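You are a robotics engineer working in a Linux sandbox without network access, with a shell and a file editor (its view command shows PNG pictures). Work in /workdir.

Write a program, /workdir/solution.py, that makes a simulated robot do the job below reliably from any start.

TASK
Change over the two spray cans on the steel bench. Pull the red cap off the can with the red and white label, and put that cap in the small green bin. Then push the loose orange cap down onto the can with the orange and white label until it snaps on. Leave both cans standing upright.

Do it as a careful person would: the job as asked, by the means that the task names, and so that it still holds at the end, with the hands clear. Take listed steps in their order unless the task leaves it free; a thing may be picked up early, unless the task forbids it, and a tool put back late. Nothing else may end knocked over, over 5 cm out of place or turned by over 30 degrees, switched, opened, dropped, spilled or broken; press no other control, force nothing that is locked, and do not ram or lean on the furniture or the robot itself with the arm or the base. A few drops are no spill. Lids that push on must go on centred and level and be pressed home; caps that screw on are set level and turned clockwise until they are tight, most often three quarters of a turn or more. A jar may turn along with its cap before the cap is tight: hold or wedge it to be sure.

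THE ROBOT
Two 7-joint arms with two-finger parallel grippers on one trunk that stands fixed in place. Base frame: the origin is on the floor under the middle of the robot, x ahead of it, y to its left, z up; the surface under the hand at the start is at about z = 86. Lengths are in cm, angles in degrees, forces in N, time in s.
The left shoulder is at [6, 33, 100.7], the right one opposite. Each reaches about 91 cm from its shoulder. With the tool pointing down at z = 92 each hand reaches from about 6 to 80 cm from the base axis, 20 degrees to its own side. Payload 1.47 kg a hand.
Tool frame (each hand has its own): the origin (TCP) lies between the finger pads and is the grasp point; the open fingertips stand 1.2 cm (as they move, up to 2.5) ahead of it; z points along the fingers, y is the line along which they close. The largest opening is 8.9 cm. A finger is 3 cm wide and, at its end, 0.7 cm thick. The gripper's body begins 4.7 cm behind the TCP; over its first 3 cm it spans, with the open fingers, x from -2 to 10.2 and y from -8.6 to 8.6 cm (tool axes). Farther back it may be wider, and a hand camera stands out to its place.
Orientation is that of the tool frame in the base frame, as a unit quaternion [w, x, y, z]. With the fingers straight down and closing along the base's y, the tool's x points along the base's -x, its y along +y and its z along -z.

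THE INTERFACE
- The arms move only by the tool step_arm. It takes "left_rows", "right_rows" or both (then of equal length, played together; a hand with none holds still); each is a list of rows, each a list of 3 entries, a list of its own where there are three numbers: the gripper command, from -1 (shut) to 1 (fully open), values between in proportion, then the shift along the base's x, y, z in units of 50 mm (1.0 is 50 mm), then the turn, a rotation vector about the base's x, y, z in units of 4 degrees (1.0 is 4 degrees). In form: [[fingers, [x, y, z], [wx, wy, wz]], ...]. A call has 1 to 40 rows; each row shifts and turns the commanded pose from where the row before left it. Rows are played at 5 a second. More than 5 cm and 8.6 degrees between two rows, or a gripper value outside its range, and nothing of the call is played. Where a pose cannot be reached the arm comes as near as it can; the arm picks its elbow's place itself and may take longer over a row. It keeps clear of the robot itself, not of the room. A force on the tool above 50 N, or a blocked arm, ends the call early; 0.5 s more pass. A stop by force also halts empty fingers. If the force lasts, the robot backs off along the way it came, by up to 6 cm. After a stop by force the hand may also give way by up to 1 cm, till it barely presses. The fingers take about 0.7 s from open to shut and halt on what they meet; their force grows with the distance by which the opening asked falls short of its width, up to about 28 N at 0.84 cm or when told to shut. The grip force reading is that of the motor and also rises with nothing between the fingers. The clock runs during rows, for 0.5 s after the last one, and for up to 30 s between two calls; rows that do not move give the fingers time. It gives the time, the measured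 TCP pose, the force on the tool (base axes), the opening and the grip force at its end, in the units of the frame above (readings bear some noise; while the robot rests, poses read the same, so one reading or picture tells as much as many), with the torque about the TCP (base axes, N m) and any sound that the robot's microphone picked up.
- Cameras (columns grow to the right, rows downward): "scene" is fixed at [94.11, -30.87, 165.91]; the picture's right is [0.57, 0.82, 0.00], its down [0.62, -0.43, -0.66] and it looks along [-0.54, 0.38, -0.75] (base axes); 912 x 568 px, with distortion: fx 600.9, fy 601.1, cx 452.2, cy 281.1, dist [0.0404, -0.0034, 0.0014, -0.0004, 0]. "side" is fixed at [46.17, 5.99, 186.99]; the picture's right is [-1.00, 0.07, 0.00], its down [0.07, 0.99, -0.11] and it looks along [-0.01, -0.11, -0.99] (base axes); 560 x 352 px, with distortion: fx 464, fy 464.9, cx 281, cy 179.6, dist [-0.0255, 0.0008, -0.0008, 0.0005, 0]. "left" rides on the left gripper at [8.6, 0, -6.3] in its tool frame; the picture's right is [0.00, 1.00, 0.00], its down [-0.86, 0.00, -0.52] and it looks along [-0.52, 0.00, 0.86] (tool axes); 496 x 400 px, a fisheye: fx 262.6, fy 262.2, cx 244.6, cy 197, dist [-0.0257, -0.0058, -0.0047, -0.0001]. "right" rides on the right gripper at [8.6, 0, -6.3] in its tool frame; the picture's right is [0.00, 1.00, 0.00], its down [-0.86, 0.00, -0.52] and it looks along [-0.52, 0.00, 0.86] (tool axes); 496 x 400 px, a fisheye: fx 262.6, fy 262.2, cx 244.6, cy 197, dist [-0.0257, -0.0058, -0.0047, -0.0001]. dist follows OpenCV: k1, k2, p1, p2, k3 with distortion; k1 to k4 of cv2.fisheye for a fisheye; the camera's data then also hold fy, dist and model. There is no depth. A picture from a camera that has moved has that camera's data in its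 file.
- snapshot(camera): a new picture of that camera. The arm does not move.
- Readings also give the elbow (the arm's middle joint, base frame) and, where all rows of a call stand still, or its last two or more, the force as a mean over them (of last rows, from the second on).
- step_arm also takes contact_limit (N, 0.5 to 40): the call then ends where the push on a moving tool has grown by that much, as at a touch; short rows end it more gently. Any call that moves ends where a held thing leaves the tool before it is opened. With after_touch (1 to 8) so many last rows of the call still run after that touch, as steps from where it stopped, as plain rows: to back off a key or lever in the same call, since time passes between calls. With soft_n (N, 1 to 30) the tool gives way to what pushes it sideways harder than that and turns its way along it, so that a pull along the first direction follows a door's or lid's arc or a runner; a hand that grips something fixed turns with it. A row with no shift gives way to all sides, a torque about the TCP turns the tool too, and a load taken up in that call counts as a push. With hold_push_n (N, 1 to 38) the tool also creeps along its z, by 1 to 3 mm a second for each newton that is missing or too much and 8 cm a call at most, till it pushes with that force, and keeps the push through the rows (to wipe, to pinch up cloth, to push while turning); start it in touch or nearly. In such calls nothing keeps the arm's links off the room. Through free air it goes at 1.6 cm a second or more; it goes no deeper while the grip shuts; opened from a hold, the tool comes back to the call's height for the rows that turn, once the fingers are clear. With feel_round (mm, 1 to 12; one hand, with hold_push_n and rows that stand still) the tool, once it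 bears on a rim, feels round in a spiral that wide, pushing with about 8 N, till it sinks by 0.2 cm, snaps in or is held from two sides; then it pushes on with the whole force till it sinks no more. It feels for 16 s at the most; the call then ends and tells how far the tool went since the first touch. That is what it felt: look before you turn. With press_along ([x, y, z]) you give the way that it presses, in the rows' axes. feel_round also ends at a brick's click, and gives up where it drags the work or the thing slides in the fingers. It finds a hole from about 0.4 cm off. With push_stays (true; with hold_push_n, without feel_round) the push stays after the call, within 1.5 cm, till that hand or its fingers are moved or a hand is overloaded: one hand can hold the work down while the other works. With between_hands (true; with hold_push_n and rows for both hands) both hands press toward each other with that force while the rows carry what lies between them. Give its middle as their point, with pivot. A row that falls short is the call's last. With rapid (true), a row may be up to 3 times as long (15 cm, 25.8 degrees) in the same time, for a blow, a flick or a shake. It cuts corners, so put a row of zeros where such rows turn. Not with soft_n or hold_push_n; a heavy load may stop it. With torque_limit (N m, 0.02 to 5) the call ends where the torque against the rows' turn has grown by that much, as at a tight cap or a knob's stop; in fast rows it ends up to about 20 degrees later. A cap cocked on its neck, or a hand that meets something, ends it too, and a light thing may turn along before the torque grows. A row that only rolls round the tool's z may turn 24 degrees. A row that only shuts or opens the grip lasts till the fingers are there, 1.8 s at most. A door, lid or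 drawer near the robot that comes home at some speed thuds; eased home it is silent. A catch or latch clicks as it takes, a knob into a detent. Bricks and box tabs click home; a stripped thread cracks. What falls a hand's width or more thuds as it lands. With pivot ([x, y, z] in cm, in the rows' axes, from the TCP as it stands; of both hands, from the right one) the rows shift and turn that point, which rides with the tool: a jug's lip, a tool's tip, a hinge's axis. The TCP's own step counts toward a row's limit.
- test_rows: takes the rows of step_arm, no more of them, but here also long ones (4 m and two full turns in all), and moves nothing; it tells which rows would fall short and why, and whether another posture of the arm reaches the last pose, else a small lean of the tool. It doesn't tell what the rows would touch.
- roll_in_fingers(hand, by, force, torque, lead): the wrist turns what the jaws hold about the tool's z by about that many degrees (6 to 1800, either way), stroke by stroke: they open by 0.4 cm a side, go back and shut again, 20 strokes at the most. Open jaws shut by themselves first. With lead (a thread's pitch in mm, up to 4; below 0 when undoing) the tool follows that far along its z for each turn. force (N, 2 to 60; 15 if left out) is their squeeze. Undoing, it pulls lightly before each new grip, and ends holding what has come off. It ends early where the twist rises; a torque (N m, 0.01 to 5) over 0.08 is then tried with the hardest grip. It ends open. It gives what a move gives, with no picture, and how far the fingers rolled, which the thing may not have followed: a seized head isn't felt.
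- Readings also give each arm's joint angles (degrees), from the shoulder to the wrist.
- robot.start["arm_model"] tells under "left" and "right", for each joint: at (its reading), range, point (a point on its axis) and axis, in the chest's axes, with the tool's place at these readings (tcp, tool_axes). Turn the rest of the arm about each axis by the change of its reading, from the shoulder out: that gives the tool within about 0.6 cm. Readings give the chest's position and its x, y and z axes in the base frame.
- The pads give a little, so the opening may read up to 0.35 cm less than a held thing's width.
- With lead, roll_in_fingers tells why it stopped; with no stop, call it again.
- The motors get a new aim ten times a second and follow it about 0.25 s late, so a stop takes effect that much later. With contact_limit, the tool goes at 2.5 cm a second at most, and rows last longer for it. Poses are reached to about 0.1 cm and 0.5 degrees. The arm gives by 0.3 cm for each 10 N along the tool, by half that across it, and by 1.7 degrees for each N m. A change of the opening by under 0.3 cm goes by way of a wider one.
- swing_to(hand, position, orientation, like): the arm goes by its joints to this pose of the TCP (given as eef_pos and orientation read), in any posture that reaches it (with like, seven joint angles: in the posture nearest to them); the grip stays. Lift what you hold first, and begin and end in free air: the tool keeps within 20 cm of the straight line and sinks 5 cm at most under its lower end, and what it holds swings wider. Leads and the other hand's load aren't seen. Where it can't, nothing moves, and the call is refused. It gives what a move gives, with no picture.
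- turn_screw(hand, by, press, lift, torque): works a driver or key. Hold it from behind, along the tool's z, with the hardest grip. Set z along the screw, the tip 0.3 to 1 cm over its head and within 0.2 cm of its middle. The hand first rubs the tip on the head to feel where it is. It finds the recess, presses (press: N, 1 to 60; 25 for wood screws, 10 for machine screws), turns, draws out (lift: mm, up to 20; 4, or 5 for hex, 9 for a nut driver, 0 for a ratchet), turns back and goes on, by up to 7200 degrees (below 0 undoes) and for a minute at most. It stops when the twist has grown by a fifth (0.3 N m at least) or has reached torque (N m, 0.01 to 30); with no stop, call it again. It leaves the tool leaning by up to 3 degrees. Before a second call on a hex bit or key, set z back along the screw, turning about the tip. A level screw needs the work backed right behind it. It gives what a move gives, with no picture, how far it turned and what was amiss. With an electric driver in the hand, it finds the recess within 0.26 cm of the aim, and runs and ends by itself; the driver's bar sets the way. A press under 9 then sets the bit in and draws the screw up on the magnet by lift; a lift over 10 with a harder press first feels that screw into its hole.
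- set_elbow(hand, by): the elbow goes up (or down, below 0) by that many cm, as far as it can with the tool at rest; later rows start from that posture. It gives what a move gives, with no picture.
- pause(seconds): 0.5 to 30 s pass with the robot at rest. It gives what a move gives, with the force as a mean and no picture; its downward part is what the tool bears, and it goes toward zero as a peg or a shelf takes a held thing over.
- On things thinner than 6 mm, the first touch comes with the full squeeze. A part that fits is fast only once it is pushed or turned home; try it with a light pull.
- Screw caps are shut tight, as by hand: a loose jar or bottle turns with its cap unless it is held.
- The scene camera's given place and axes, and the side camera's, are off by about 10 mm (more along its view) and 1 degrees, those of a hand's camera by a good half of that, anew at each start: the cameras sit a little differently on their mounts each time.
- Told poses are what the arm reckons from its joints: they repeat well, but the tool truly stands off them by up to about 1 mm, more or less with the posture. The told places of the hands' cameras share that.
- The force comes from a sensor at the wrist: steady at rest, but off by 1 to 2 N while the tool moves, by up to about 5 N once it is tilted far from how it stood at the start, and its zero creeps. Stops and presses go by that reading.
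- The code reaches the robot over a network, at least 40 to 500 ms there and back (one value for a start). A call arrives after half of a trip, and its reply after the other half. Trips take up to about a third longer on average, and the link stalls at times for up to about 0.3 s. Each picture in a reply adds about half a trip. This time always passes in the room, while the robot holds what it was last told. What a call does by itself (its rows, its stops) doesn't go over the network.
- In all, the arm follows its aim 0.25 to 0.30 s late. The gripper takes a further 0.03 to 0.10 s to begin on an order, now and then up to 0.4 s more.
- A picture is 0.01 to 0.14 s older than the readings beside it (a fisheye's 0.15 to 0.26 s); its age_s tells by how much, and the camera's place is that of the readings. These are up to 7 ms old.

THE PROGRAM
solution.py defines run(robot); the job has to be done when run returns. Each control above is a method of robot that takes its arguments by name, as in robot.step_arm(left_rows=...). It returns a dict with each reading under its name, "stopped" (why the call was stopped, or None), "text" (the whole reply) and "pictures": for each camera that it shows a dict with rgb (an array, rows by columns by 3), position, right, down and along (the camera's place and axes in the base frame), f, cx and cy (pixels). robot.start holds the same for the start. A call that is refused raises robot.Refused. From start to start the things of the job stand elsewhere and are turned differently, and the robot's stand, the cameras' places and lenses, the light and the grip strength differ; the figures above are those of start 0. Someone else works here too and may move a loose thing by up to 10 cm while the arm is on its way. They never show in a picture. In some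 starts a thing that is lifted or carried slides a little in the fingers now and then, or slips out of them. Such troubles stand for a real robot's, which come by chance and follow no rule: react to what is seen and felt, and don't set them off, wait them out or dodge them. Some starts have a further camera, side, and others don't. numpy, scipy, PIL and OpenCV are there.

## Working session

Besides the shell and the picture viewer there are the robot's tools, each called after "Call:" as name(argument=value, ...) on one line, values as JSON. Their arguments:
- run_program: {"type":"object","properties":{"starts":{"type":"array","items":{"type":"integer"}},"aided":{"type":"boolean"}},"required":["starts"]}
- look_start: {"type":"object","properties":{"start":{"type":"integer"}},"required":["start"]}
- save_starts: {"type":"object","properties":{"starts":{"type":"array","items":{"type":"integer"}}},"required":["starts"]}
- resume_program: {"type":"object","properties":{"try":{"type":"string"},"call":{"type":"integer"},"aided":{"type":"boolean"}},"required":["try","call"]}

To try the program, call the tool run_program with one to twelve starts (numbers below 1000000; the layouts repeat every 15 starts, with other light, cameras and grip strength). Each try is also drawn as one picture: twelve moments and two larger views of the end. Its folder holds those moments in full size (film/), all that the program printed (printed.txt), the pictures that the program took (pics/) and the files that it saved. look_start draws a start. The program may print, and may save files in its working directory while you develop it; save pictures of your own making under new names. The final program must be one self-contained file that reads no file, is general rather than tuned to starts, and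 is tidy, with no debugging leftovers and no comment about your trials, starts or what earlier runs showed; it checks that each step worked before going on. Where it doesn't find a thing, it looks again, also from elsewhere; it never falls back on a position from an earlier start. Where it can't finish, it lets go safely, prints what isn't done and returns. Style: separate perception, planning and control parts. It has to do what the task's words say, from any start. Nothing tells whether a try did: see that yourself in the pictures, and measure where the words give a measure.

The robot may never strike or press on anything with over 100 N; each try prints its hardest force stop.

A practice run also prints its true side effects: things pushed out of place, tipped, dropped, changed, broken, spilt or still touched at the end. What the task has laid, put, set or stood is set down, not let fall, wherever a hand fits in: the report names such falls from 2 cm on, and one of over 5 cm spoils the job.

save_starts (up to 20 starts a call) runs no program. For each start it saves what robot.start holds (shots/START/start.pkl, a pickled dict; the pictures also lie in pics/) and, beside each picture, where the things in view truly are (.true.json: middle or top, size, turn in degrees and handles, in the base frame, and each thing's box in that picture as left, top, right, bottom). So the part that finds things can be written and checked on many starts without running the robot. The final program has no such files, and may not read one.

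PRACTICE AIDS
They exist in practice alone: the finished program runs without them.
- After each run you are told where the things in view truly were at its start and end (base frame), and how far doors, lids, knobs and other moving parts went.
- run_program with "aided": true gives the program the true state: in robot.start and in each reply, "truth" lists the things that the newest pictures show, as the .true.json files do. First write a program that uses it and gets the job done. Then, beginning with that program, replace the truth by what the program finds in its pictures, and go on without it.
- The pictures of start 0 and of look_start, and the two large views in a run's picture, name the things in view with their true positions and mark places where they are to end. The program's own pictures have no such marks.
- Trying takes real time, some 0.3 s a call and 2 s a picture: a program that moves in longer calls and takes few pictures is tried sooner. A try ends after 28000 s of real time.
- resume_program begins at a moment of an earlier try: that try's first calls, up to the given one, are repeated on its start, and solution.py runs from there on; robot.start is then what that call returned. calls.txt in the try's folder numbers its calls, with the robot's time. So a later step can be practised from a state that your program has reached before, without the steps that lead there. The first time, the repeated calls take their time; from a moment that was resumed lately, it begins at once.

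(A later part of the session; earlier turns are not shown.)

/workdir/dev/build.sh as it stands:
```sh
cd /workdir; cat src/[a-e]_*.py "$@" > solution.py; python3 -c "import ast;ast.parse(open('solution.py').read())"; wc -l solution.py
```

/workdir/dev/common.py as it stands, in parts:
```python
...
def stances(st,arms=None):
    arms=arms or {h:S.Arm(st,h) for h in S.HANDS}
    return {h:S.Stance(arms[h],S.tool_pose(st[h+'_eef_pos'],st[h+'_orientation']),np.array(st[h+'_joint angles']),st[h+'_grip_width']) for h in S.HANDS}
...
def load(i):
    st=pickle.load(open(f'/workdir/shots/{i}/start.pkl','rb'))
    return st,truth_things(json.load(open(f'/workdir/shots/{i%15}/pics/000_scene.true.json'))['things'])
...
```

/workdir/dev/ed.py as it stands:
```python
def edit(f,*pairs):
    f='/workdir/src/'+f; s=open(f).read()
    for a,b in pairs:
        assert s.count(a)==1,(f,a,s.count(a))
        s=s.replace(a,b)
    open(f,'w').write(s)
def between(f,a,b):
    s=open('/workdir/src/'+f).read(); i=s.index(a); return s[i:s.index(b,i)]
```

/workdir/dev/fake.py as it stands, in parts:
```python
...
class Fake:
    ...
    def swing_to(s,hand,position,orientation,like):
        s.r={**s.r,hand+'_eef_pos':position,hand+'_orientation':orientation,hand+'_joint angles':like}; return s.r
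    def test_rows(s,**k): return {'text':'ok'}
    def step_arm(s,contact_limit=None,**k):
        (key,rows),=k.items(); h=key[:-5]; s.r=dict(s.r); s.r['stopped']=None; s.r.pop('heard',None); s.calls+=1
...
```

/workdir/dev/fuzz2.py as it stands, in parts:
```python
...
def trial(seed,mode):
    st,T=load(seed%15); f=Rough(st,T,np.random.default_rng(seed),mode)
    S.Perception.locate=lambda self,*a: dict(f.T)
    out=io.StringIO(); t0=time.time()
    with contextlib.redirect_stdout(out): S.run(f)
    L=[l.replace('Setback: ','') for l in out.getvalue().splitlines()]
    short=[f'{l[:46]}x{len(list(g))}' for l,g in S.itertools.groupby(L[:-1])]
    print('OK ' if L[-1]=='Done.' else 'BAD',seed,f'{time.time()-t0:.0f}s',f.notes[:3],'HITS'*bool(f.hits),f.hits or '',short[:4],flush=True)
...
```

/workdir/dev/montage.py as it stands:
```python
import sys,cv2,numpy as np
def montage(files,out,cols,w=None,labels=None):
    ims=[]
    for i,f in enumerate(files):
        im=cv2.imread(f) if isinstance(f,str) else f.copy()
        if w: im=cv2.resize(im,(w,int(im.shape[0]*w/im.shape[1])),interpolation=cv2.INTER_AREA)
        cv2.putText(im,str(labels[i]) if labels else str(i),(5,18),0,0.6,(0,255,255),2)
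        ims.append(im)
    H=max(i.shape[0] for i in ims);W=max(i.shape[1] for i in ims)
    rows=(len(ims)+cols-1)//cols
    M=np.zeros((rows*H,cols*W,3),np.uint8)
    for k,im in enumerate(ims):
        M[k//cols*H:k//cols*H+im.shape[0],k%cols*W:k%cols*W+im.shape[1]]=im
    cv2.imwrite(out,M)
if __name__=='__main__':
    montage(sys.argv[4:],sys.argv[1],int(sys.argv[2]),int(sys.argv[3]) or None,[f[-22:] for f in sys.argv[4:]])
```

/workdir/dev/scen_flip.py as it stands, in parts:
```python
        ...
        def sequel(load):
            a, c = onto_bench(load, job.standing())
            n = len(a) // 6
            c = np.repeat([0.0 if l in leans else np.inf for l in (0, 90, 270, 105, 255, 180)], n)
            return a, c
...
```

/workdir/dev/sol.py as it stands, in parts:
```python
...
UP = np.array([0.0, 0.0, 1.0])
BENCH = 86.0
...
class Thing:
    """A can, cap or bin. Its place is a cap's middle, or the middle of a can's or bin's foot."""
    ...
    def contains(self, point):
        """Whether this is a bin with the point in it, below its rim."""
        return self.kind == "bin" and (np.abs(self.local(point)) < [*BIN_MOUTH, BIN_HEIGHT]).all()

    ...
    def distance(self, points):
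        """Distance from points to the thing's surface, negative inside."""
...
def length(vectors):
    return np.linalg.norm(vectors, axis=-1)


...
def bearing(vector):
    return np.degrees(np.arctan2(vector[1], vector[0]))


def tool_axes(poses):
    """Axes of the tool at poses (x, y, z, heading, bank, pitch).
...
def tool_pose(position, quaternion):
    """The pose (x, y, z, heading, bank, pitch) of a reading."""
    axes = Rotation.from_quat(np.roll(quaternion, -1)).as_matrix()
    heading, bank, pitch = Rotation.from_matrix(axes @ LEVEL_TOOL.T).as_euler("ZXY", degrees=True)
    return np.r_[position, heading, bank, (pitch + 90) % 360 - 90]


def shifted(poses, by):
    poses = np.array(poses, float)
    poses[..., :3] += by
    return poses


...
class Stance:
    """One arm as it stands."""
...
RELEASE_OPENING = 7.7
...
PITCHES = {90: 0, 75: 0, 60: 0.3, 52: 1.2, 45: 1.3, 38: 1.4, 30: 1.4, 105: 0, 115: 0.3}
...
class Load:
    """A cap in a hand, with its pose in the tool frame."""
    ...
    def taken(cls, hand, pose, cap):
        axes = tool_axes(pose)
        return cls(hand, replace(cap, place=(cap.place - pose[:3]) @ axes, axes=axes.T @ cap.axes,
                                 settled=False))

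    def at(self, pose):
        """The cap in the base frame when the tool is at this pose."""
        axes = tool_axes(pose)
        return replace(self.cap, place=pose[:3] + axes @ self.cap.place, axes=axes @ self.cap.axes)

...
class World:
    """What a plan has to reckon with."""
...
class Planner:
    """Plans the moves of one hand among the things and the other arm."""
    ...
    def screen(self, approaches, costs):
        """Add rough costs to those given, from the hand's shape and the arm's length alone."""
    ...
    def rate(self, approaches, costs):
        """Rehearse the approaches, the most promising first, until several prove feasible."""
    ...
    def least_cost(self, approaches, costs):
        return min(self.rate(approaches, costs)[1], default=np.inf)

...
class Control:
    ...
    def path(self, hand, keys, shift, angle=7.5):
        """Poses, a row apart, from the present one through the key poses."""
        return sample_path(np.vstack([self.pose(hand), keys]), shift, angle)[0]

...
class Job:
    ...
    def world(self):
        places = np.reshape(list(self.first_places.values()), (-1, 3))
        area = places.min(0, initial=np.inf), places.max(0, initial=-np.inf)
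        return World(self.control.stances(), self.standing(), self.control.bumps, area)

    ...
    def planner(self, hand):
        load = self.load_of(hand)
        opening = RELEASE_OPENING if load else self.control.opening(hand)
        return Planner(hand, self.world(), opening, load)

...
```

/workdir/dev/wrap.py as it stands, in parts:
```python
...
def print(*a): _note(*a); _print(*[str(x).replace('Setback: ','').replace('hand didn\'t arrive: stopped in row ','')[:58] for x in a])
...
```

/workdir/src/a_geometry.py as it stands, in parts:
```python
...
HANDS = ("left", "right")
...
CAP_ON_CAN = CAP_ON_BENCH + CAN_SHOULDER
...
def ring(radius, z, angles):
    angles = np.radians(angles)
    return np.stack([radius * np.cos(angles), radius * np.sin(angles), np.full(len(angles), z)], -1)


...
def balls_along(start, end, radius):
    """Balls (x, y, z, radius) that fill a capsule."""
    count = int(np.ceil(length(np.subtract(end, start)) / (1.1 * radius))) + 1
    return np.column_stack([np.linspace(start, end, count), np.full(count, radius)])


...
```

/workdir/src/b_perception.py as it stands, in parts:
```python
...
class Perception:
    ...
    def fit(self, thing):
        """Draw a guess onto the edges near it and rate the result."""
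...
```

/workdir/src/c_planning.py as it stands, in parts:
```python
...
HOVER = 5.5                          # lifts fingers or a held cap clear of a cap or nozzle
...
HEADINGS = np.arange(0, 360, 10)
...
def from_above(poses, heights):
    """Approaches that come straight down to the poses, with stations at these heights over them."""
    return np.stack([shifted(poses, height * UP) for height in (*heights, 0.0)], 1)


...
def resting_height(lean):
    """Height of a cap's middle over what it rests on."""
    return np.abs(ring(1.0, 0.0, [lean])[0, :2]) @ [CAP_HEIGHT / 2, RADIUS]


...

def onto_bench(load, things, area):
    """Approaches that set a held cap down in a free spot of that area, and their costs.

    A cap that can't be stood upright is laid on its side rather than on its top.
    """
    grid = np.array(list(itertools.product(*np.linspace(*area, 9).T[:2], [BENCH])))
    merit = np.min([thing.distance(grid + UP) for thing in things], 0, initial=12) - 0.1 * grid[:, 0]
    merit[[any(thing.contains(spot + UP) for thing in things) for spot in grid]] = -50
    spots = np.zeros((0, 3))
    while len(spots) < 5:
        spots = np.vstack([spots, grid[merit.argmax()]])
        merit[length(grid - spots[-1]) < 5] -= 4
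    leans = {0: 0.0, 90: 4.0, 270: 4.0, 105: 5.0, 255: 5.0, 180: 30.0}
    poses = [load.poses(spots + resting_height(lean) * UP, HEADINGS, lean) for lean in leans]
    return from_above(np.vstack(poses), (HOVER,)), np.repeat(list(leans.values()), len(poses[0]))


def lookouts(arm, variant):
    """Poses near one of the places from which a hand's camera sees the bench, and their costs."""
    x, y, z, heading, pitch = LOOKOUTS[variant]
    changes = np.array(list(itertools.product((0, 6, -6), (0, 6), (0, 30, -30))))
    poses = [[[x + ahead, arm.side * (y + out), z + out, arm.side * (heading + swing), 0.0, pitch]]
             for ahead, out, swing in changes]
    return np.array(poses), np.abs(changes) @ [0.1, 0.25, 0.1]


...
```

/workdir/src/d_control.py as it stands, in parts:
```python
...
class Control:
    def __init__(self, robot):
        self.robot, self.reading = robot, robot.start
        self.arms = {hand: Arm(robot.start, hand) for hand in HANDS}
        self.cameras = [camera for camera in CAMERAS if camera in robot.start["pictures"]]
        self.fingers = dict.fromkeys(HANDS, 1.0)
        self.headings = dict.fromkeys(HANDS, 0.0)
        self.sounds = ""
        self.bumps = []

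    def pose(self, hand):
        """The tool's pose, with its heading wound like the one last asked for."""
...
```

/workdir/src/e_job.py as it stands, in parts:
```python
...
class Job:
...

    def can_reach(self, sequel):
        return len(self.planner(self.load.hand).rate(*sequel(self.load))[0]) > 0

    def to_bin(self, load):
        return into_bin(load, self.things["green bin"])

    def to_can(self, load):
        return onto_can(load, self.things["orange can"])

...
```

```bash
cd /workdir/dev && (timeout 570 python3 fuzz2.py move "range(120,160)" > m.txt 2>&1 & sleep 2; timeout 565 python3 fuzz2.py move "[79,49,76,117]+list(range(160,200))" > s.txt 2>&1; wait); wc -l m.txt s.txt; grep -c 'not where' m.txt s.txt; grep -E 'BAD|HITS|Err|File|no clear|short|slid' m.txt s.txt | cut -c1-260
```

```text
  33 m.txt
  28 s.txt
  61 total
m.txt:14
s.txt:15
m.txt:OK  120 20s ['orange can moved [-3.1 -4.5] to [ 55.9 -19.3] at 13'] HITS {'orange can': (-1.1, None)} []
m.txt:OK  144 20s ['orange can moved [4.9 3.2] to [61.  -5.3] at 13'] HITS {'orange can': (-1.0, 4.0)} []
m.txt:OK  146 20s ['green bin moved [-3.5  5.5] to [74.8 -2. ] at 19', 'short right [ 50. -32. 115.  91.  -0.  53.]', 'short right [ 44. -46. 115.  84.  -0.  53.]']   ['the green bin is not where it was first seen.x1', "the right hand didn't arrive: it fell sh
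s.txt:OK  79 25s ['red can moved [9.3 2.1] to [68.7 23.9] at 13', 'short right [ 62.  20. 111.  53.   0.  21.]']   ['the red cap is not where it was first seen.x1', "the right hand didn't arrive: it fell short.x1"]
s.txt:OK  117 25s ['red can moved [-4.9  5.9] to [51.1 16. ] at 15'] HITS {'red cap': (-0.8, 6.0)} ["the left hand didn't arrive: bump.x1"]
s.txt:BAD 171 79s ['green bin moved [-1.   7.2] to [87.9  9.7] at 26']   ['the green bin is not where it was first seen.x1']
```

```bash
cd /workdir/dev && cat > binreach.py <<'E'
from common import *
from dataclasses import replace
rng=np.random.default_rng(0)
def best(sts,things,b,fn):
    out=[]
    for h in S.HANDS:
        for pitch in (52,38,30):
            pose=np.array([0,0,0.8,0,0,pitch]); pose=S.shifted(pose,-S.PITCHES[pitch]*S.tool_axes(pose)[:,2]); L=S.Load.taken(h,pose,S.Thing('cap','red',np.zeros(3),np.eye(3)))
            a,c,_=S.Planner(h,S.World({h:sts[h]},things+[b],[],None),7.7).rate(*fn(L,b))
            if len(c): out.append((round(float(c[0])),h[0],pitch,round(float(L.at(a[0,-1]).place[2]-88.8),1),round(float(a[0,-1,5]))))
    return min(out,default=None)
for i in (5,6,10,13):
    st,T=load(i); sts=stances(st); things=[T['red can'],T['orange can']]; o=[]
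    for by in [(0,0),(-1,7.2),(0,-7),(3,5),(3,-5),(-4,8),(-4,-8),(5,0)]:
        b=replace(T['green bin'],place=T['green bin'].place+[*by,0]); o.append((by,best(sts,things,b,S.into_bin)))
    print(i,T['green bin'].place,round(S.bearing(T['green bin'].axes[:,0])),*o,sep='\n   ' if 0 else ' ')
E
python3 binreach.py
```

```text
5 [89.4 -3.9 86. ] 83 ((0, 0), (16, 'r', 38, 1.4, 38)) ((-1, 7.2), (19, 'l', 38, 1.4, 38)) ((0, -7), (11, 'r', 38, 0.7, 38)) ((3, 5), None) ((3, -5), (16, 'r', 38, 1.4, 38)) ((-4, 8), (11, 'l', 52, 0.7, 52)) ((-4, -8), (6, 'r', 52, 0.0, 52)) ((5, 0), None)
6 [88.9  2.5 86. ] -26 ((0, 0), (20, 'l', 52, 2.1, 52)) ((-1, 7.2), (17, 'l', 52, 2.1, 52)) ((0, -7), (13, 'r', 38, 1.4, 38)) ((3, 5), (20, 'l', 38, 2.1, 38)) ((3, -5), (27, 'r', 38, 3.0, 38)) ((-4, 8), (17, 'l', 38, 2.1, 38)) ((-4, -8), (8, 'r', 52, 0.0, 52)) ((5, 0), (29, 'l', 30, 3.0, 30))
10 [91.3  4.7 86. ] 173 ((0, 0), (31, 'l', 38, 3.0, 38)) ((-1, 7.2), (18, 'l', 38, 2.1, 38)) ((0, -7), (32, 'l', 30, 3.0, 30)) ((3, 5), (28, 'l', 38, 3.0, 38)) ((3, -5), None) ((-4, 8), (14, 'l', 38, 1.4, 38)) ((-4, -8), (19, 'r', 38, 2.1, 38)) ((5, 0), None)
13 [90.6 -3.7 86. ] -95 ((0, 0), (15, 'r', 38, 1.4, 38)) ((-1, 7.2), (27, 'r', 30, 3.0, 30)) ((0, -7), (9, 'r', 38, 0.7, 38)) ((3, 5), None) ((3, -5), (19, 'r', 30, 2.1, 30)) ((-4, 8), (23, 'l', 52, 2.1, 52)) ((-4, -8), (5, 'r', 52, 0.0, 52)) ((5, 0), None)
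```

```bash
cd /workdir/dev && cat > dbg2.py <<'E'
from fuzz2 import *
tr=S.Job.travel
def travel(self,plans):
    p=tr(self,plans)
    if len(p.stations)>1: sys.stderr.write(f'{p.hand} {p.stations[-1].round(1)} J{np.round(self.control.reading[p.hand+"_joint angles"])} load {self.load and self.load.at(p.stations[-1]).place}\n')
    return p
S.Job.travel=travel; S.ATTEMPTS=4
trial(int(sys.argv[2]),sys.argv[1])
E
python3 dbg2.py move 171
```

```text
BAD 171 21s ['green bin moved [-1.   7.2] to [87.9  9.7] at 26']   ['the green bin is not where it was first seen.x1']left [ 59.7   8.4  95.3 275.4   0.    5. ] J[  45.   18.  -57.  107.   89.   96. -119.] load None
right [  60.1    7.3  102.8 -250.     0.    30. ] J[ 34.  43. -34.  52.  81. 101. -96.] load None
right [  86.8    2.3   92.4 -316.     0.    30. ] J[ 34.  72. -42.  36.  92.  38. -64.] load [87.64  3.11 90.9 ]
right [  76.6   -5.7   89.8 -300.     0.    30. ] J[  38.   44.  -37.   83.   99.   55. -104.] load [77.18 -4.7  88.3 ]
right [  76.7   -5.3   90.  -310.     0.    52. ] J[ 42.  43. -42.  69.  62.  54. -62.] load None
right [  76.8   -5.3   90.  -300.     0.    52. ] J[ 37.  48. -36.  68.  66.  57. -75.] load [77.18 -4.7  88.3 ]
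right [  76.7   -5.5   90.  -300.     0.    45. ] J[ 39.  44. -41.  70.  74.  59. -79.] load None
right [  76.7   -5.5   90.  -300.     0.    45. ] J[ 39.  46. -39.  74.  78.  55. -85.] load [77.18 -4.7  88.3 ]
```

```bash
cd /workdir && python3 - <<'E'
import sys; sys.path.insert(0,'dev')
from ed import *
edit('c_planning.py',
(between('c_planning.py','def onto_bench(','def lookouts('),'''def onto_bench(load, things, area):
    """Approaches that set a held cap down in a free spot of that area, and their costs.

    Near spots are best, as both hands reach them. A cap that can't be stood upright is laid on
    its side rather than on its top.
    """
    grid = np.array(list(itertools.product(*np.linspace(*area, 9).T[:2], [BENCH])))
    room = np.min([thing.distance(grid + UP) for thing in things], 0, initial=12)
    costs = 0.3 * (grid[:, 0] - area[0][0]) + 12 - room
    costs[[any(thing.contains(spot + UP) for thing in things) for spot in grid]] = np.inf
    picks, taken = [], np.zeros(len(grid))
    while len(picks) < 5:
        picks.append((costs + 4 * taken).argmin())
        taken += length(grid - grid[picks[-1]]) < 5
    leans = {0: 0.0, 90: 4.0, 270: 4.0, 105: 5.0, 255: 5.0, 180: 30.0}
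    poses = [load.poses(grid[picks] + resting_height(lean) * UP, HEADINGS, lean) for lean in leans]
    costs = np.add.outer(list(leans.values()), costs[picks])
    return from_above(np.vstack(poses), (HOVER,)), np.repeat(costs, len(HEADINGS))


'''))
E
cd dev; python3 dbg2.py move 171
```

```text
BAD 171 21s ['green bin moved [-1.   7.2] to [87.9  9.7] at 26']   ['the green bin is not where it was first seen.x1']left [ 59.7   8.4  95.3 275.4   0.    5. ] J[  45.   18.  -57.  107.   89.   96. -119.] load None
right [  60.1    7.3  102.8 -250.     0.    30. ] J[ 34.  43. -34.  52.  81. 101. -96.] load None
right [  86.8    2.3   92.4 -316.     0.    30. ] J[ 34.  72. -42.  36.  92.  38. -64.] load [87.64  3.11 90.9 ]
right [  42.    -5.9   89.8 -270.     0.    30. ] J[  58.  -10.  -42.  143.   73.   53. -126.] load [42.  -4.7 88.3]
left [ 42.  -4.  90. 270.   0.  52.] J[115. -27. -72. 130.   6.  34. -55.] load None
left [ 42.1  -4.   90.  260.    0.   52. ] J[129. -30. -88. 129.   6.  34. -68.] load [42.  -4.7 88.3]
left [ 42.1  -4.   90.  260.    0.   52. ] J[122. -30. -79. 124.   5.  41. -64.] load None
left [ 42.1  -4.   90.  260.    0.   52. ] J[129. -31. -88. 129.   5.  34. -67.] load [42.  -4.7 88.3]
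```

```bash
cd /workdir/dev && cat > dbg3.py <<'E'
from fuzz2 import *
cr=S.Job.can_reach
def can_reach(self,sequel):
    r=cr(self,sequel)
    if not r:
        h=self.load.hand; pl=self.planner(h); A,c=sequel(self.load); sc=pl.screen(A,c); n=np.isfinite(sc).sum()
        W=self.world(); st=self.control.robot.start; W.stances[h]=S.Stance(pl.arm,S.tool_pose(st[h+'_eef_pos'],st[h+'_orientation']),np.array(st[h+'_joint angles']),6.5)
        a,cc,J=S.Planner(h,W,7.7,self.load).rate(A,c)
        sys.stderr.write(f'{h} {self.load.cap.place} screened {n} from home {len(a)} {cc[:2]} {a[:1,-1]} {J[:1]}\n')
    return r
S.Job.can_reach=can_reach; S.ATTEMPTS=3
gc=S.grasp_costs
def grasp_costs(hand,world,cap,A,sequel):
    c=gc(hand,world,cap,A,sequel); sys.stderr.write(f'  {hand} {dict(zip(A[:9,-1,5].astype(int).tolist(),c[:9].round().tolist()))}\n'); return c
S.grasp_costs=grasp_costs
trial(int(sys.argv[2]),sys.argv[1])
E
python3 dbg3.py move 171
```

```text
BAD 171 15s ['green bin moved [-1.   7.2] to [87.9  9.7] at 26']   ['the green bin is not where it was first seen.x1']  right {90: 156.0, 75: 157.0, 60: 157.0, 52: 157.0, 45: 38.0, 38: 28.0, 30: 22.0, 105: 157.0, 115: 158.0}
  left {90: 157.0, 75: 157.0, 60: 158.0, 52: 20.0, 45: 26.0, 38: 26.0, 30: 26.0, 105: 157.0, 115: 157.0}
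  right {90: 156.0, 75: 157.0, 60: 157.0, 52: 157.0, 45: 38.0, 38: 28.0, 30: 22.0, 105: 157.0, 115: 158.0}
right [-0.69 -0.    1.8 ] screened 8 from home 0 [] [] []
  left {90: 157.0, 75: 157.0, 60: 20.0, 52: 18.0, 45: 18.0, 38: 20.0, 30: 25.0, 105: 157.0, 115: 157.0}
  right {90: 156.0, 75: 157.0, 60: 157.0, 52: 157.0, 45: 157.0, 38: 158.0, 30: 161.0, 105: 157.0, 115: 158.0}
left [-0.49 -0.    1.83] screened 99 from home 99 [17.28 17.38] [[ 84.91  11.15  92.65 334.     0.    52.  ]] [[ 36.13  60.81 -43.81  57.02  63.08  42.52 -40.15]]
```

```bash
cd /workdir && python3 - <<'E'
import sys; sys.path.insert(0,'dev')
from ed import *
edit('e_job.py',
(between('e_job.py','    def can_reach(','    def to_bin'),'''    def can_reach(self, sequel):
        """Whether the held cap can be brought to its goal, from this posture or a fresh one."""
        hand, world = self.load.hand, self.world()
        fresh = replace(world, stances={hand: self.control.homes[hand]})
        planners = [Planner(hand, case, RELEASE_OPENING, self.load) for case in (world, fresh)]
        return any(np.isfinite(planner.least_cost(*sequel(self.load))) for planner in planners)

'''))
edit('d_control.py',("""        self.bumps = []
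""","""        self.bumps = []
        self.homes = self.stances()
"""))
E
cd dev; python3 dbg2.py move 171; (python3 fuzz2.py move "[s for s in range(200,520) if s%15 in(5,6,10,13)]" > m.txt 2>&1 & sleep 2; python3 fuzz2.py slip "range(200,280)" > s.txt 2>&1; wait); wc -l m.txt s.txt; grep -E 'BAD|Err|File|no clear|slid' m.txt s.txt | cut -c1-260
```

```text
BAD 171 17s ['green bin moved [-1.   7.2] to [87.9  9.7] at 26']   ['the green bin is not where it was first seen.x1', 'no clear way was found.x1', 'the red cap has turned in the fingers.x1']
Still running in the background as job /tmp/bash_jobs.1000/c5cb6aec5200 (pid 8131).left [ 59.7   8.4  95.3 275.4   0.    5. ] J[  45.   18.  -57.  107.   89.   96. -119.] load None
right [  60.1    7.3  102.8 -250.     0.    30. ] J[ 34.  43. -34.  52.  81. 101. -96.] load None
right [  86.8    2.3   92.4 -316.     0.    30. ] J[ 34.  72. -42.  36.  92.  38. -64.] load [87.64  3.11 90.9 ]
right [  42.    -5.9   89.8 -270.     0.    30. ] J[  58.  -10.  -42.  143.   73.   53. -126.] load [42.  -4.7 88.3]
left [ 42.  -4.  90. 270.   0.  52.] J[115. -27. -72. 130.   6.  34. -55.] load None
left [ 68.9  13.8  94.1 244.    0.   89.8] J[  33.   47.  -38.   46.   27.   93. -109.] load [84.77 11.22 88.8 ]
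left [ 42.1  -4.   90.  260.    0.   52. ] J[ 70.   1. -36. 125.  50.  48. -99.] load [42.  -4.7 88.3]
```

```bash
cd /workdir/dev && python3 - <<'E'
s=open('fake.py').read()
s=s.replace("hand+'_joint angles':like}; return s.r","hand+'_joint angles':like}\n        if hand in s.held: s.T[s.held[hand].cap.name]=s.held[hand].at(s.pose(hand))\n        return s.r")
open('fake.py','w').write(s)
E
ls /tmp/bash_jobs.1000/c5cb6aec5200/; python3 dbg2.py move 171 2>&1 | tail -5; wc -l m.txt s.txt; grep -E 'BAD|Err|File|no clear|slid' m.txt s.txt | cut -c1-240
```

```text
pid
stderr
stdout
waiter
left [ 42.  -4.  90. 270.   0.  52.] J[115. -27. -72. 130.   6.  34. -55.] load None
left [ 84.9  11.2  92.6 334.    0.   52. ] J[ 39.  63. -57.  52.  71.  52. -38.] load [85.58 10.83 90.9 ]
right [  42.     5.    89.1 -230.     0.    90. ] J[ 59.   9. -14. 100.   2.  71. -85.] load None
right [  57.5   -4.7  102.1 -250.     0.    90. ] J[ 44.  25. -22.  67.   9.  89. -86.] load [ 57.5  -4.7 101.3]
OK  171 31s ['green bin moved [-1.   7.2] to [87.9  9.7] at 26']   ['the green bin is not where it was first seen.x1', 'no clear way was found.x1']
   74 m.txt
   76 s.txt
  150 total
m.txt:BAD 283 95s ['red can moved [6.7 0. ] to [78.9 21.7] at 18']   ['the red cap is not where it was first seen.x1', 'no clear way was found.x15']
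m.txt:BAD 295 99s ['red can moved [ 8.1 -5.5] to [77.   5.4] at 13']   ['the red cap is not where it was first seen.x1']
m.txt:OK  310 34s ['red can moved [-3.3 -7.3] to [65.6  3.6] at 29']   ['the red cap is not where it was first seen.x1', 'no clear way was found.x1']
s.txt:OK  209 31s ['short right [ 52.  -1. 111.  53.  -0.  29.]', 'orange cap fell [65.2 -9.4 89.3] [ 0.9 -0.3  0. ]']   ["the right hand didn't arrive: it fell short.x1", "the right hand didn't arrive: the held thing lx1", 'the orange cap 
```

```bash
cd /workdir && kill -- -$(cat /tmp/bash_jobs.1000/c5cb6aec5200/pid) 2>/dev/null; bash dev/build.sh; awk 'length>100{print FILENAME":"FNR": "length": "$0}' src/*.py; python3 -m pyflakes solution.py 2>&1 | head; python3 - <<'E'
import re,ast
s=open('/workdir/solution.py').read(); t=ast.parse(s)
names=[n.name for n in ast.walk(t) if isinstance(n,(ast.FunctionDef,ast.ClassDef))]+[x.id for n in t.body if isinstance(n,ast.Assign) for x in ast.walk(n.targets[0]) if isinstance(x,ast.Name)]
print('unused:',[n for n in names if len(re.findall(r'\b'+n+r'\b',s))<2]); print(re.findall(r'.*(?:truth|open\(|pickle|trial|debug).*',s))
E
```

```text
1672 solution.py
src/a_geometry.py:232: 102:                       (3, balls_along(elbow + 7 * elbow_out, wrist + 26 * back + 7 * elbow_out, 5.5)),
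src/b_perception.py:230: 101:         return (np.vstack([ring(r, 0.0, round_about[::n]) for r, n in ((1.6, 4), (2.2, 2), (3, 1))]),
src/b_perception.py:349: 101:             nudged = [self.fit(replace(best.thing, place=best.thing.place + best.thing.axes @ nudge))
src/b_perception.py:445: 101:                 stiffness = [0.01, 0.01, 1e8, 1e8, 1e8, 1] if thing.settled else [0.2] * 3 + [20] * 3
src/b_perception.py:455: 105:                     noise += (0.1 + (0.05 * sighting.scale) ** 2) * sighting.normals @ sighting.normals.T
src/c_planning.py:14: 101: # Pitches of a grasp, each with how far the cap sits toward the fingertips. Flat ones reach farthest.
src/c_planning.py:214: 103:             np.minimum(to_arm, np.sqrt((x - cx) ** 2 + (y - cy) ** 2 + (z - cz) ** 2) - radius, to_arm)
src/c_planning.py:309: 101:         toll += (lowest < CAP_ON_CAN + 4) * (0.5 * (np.abs(path[:, 1:, 1]) > 45) + 0.15 * self.empty)
src/c_planning.py:365: 101:     return best_hand_first([Planner(hand, world, 0.0) for hand in HANDS], approaches, [costs, costs])
src/e_job.py:145: 101:         """Take a loose cap from where it lies. One that is hemmed in is first slid into the open."""
python3.13: No module named pyflakes
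unused: ['run']
[]
```

```bash
cd /workdir && python3 - <<'E'
import sys; sys.path.insert(0,'dev')
from ed import *
edit('a_geometry.py',("(3, balls_along(elbow + 7 * elbow_out, wrist + 26 * back + 7 * elbow_out, 5.5)),","(3, balls_along(elbow + 7 * elbow_out,\n                                      wrist + 26 * back + 7 * elbow_out, 5.5)),"))
edit('b_perception.py',
("""        return (np.vstack([ring(r, 0.0, round_about[::n]) for r, n in ((1.6, 4), (2.2, 2), (3, 1))]),
                ring(4.5, 0.0, round_about))""","""        disc = [ring(r, 0.0, round_about[::n]) for r, n in ((1.6, 4), (2.2, 2), (3, 1))]
        return np.vstack(disc), ring(4.5, 0.0, round_about)"""),
("""            nudged = [self.fit(replace(best.thing, place=best.thing.place + best.thing.axes @ nudge))
                      for nudge in ring(2.5, 0.0, np.arange(0, 360, 90))]""","""            nudged = [self.fit(replace(best.thing, place=best.thing.place + nudge))
                      for nudge in ring(2.5, 0.0, np.arange(0, 360, 90)) @ best.thing.axes.T]"""),
("""                stiffness = [0.01, 0.01, 1e8, 1e8, 1e8, 1] if thing.settled else [0.2] * 3 + [20] * 3""","""                stiffness = ([0.01, 0.01, 1e8, 1e8, 1e8, 1] if thing.settled
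                             else [0.2, 0.2, 0.2, 20, 20, 20])"""),
("""                    noise += (0.1 + (0.05 * sighting.scale) ** 2) * sighting.normals @ sighting.normals.T""","""                    noise += (blur - 0.9) * sighting.normals @ sighting.normals.T"""))
edit('c_planning.py',
("# Pitches of a grasp, each with how far the cap sits toward the fingertips. Flat ones reach farthest.","# Pitches of a grasp, with how far the cap sits toward the fingertips. Flat ones reach farthest."),
("""            np.minimum(to_arm, np.sqrt((x - cx) ** 2 + (y - cy) ** 2 + (z - cz) ** 2) - radius, to_arm)""","""            apart = np.sqrt((x - cx) ** 2 + (y - cy) ** 2 + (z - cz) ** 2)
            np.minimum(to_arm, apart - radius, to_arm)"""),
("""        toll += (lowest < CAP_ON_CAN + 4) * (0.5 * (np.abs(path[:, 1:, 1]) > 45) + 0.15 * self.empty)""","""        far_out = np.abs(path[:, 1:, 1]) > 45
        toll += (lowest < CAP_ON_CAN + 4) * (0.5 * far_out + 0.15 * self.empty)"""),
("for hand in HANDS], approaches, [costs, costs])","for hand in HANDS], approaches, 2 * [costs])"))
edit('e_job.py',('"""Take a loose cap from where it lies. One that is hemmed in is first slid into the open."""','"""Take a loose cap from where it lies. One that is hemmed in is slid into the open."""'))
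E
bash dev/build.sh; awk 'length>100' solution.py; sed -n '/def sort_out_hands/,$p' solution.py; md5sum solution.py
```

```text
1676 solution.py
    def sort_out_hands(self):
        """After trouble: forget a cap that is lost, and let go of all but a cap that is carried."""
        if self.load and not self.control.grips(self.load.hand):
            del self.things[self.load.cap.name]
            self.load = None
        for hand in HANDS:
            if self.control.opening(hand) > 1:
                self.open_if_empty(hand)

    def make_room(self):
        """Where no way was found: lift each hand that can go, and give its arm a fresh posture."""
        for hand in sorted(HANDS, key=lambda hand: -self.control.pose(hand)[2]):
            with contextlib.suppress(Trouble):
                planner = self.planner(hand)
                self.travel(planner.plans(*ways_up(planner.stance)))
                self.control.swing_home(hand)

    def pursue(self, step, done, needed, attempts):
        """Work at a step until it is seen to be done, or the attempts are used up."""
        setback = None
        for attempt in range(attempts + 1):
            try:
                self.sort_out_hands()
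                if isinstance(setback, NoWay):
                    self.make_room()
                self.survey(() if isinstance(setback, Moved) else HANDS, needed)
                setback = None
                if done():
                    return True
                if attempt < attempts:
                    step()
            except Trouble as trouble:
                print(f"Setback: {trouble}.")
                setback = trouble
        return False

    def finish(self):
        """Put down what is still held, clear the hands and say how things stand."""
        self.pursue(lambda: self.set_down(self.to_bench), lambda: not self.load, set(), 3)
        if not self.seen >= {"red can", "orange can"}:
            with contextlib.suppress(Trouble):
                self.survey(HANDS, {"red can", "orange can"})
        checks = {"the red cap is not in the bin": self.red_done(),
                  "the orange cap is not snapped on": self.orange_done(),
                  "the red can isn't seen standing": "red can" in self.seen,
                  "the orange can isn't seen standing": "orange can" in self.seen}
        undone = [fault for fault, fine in checks.items() if not fine]
        print(f"Not done: {'; '.join(undone)}." if undone else "Done.")


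def run(robot):
    job = Job(robot)
    if job.pursue(job.bin_red_cap, job.red_done, {"red cap", "green bin"}, ATTEMPTS):
        job.pursue(job.cap_orange_can, job.orange_done, {"orange cap", "orange can"}, ATTEMPTS)
    job.finish()
02dadd12d376f5e64e3dca5ed1d64e87  solution.py
```

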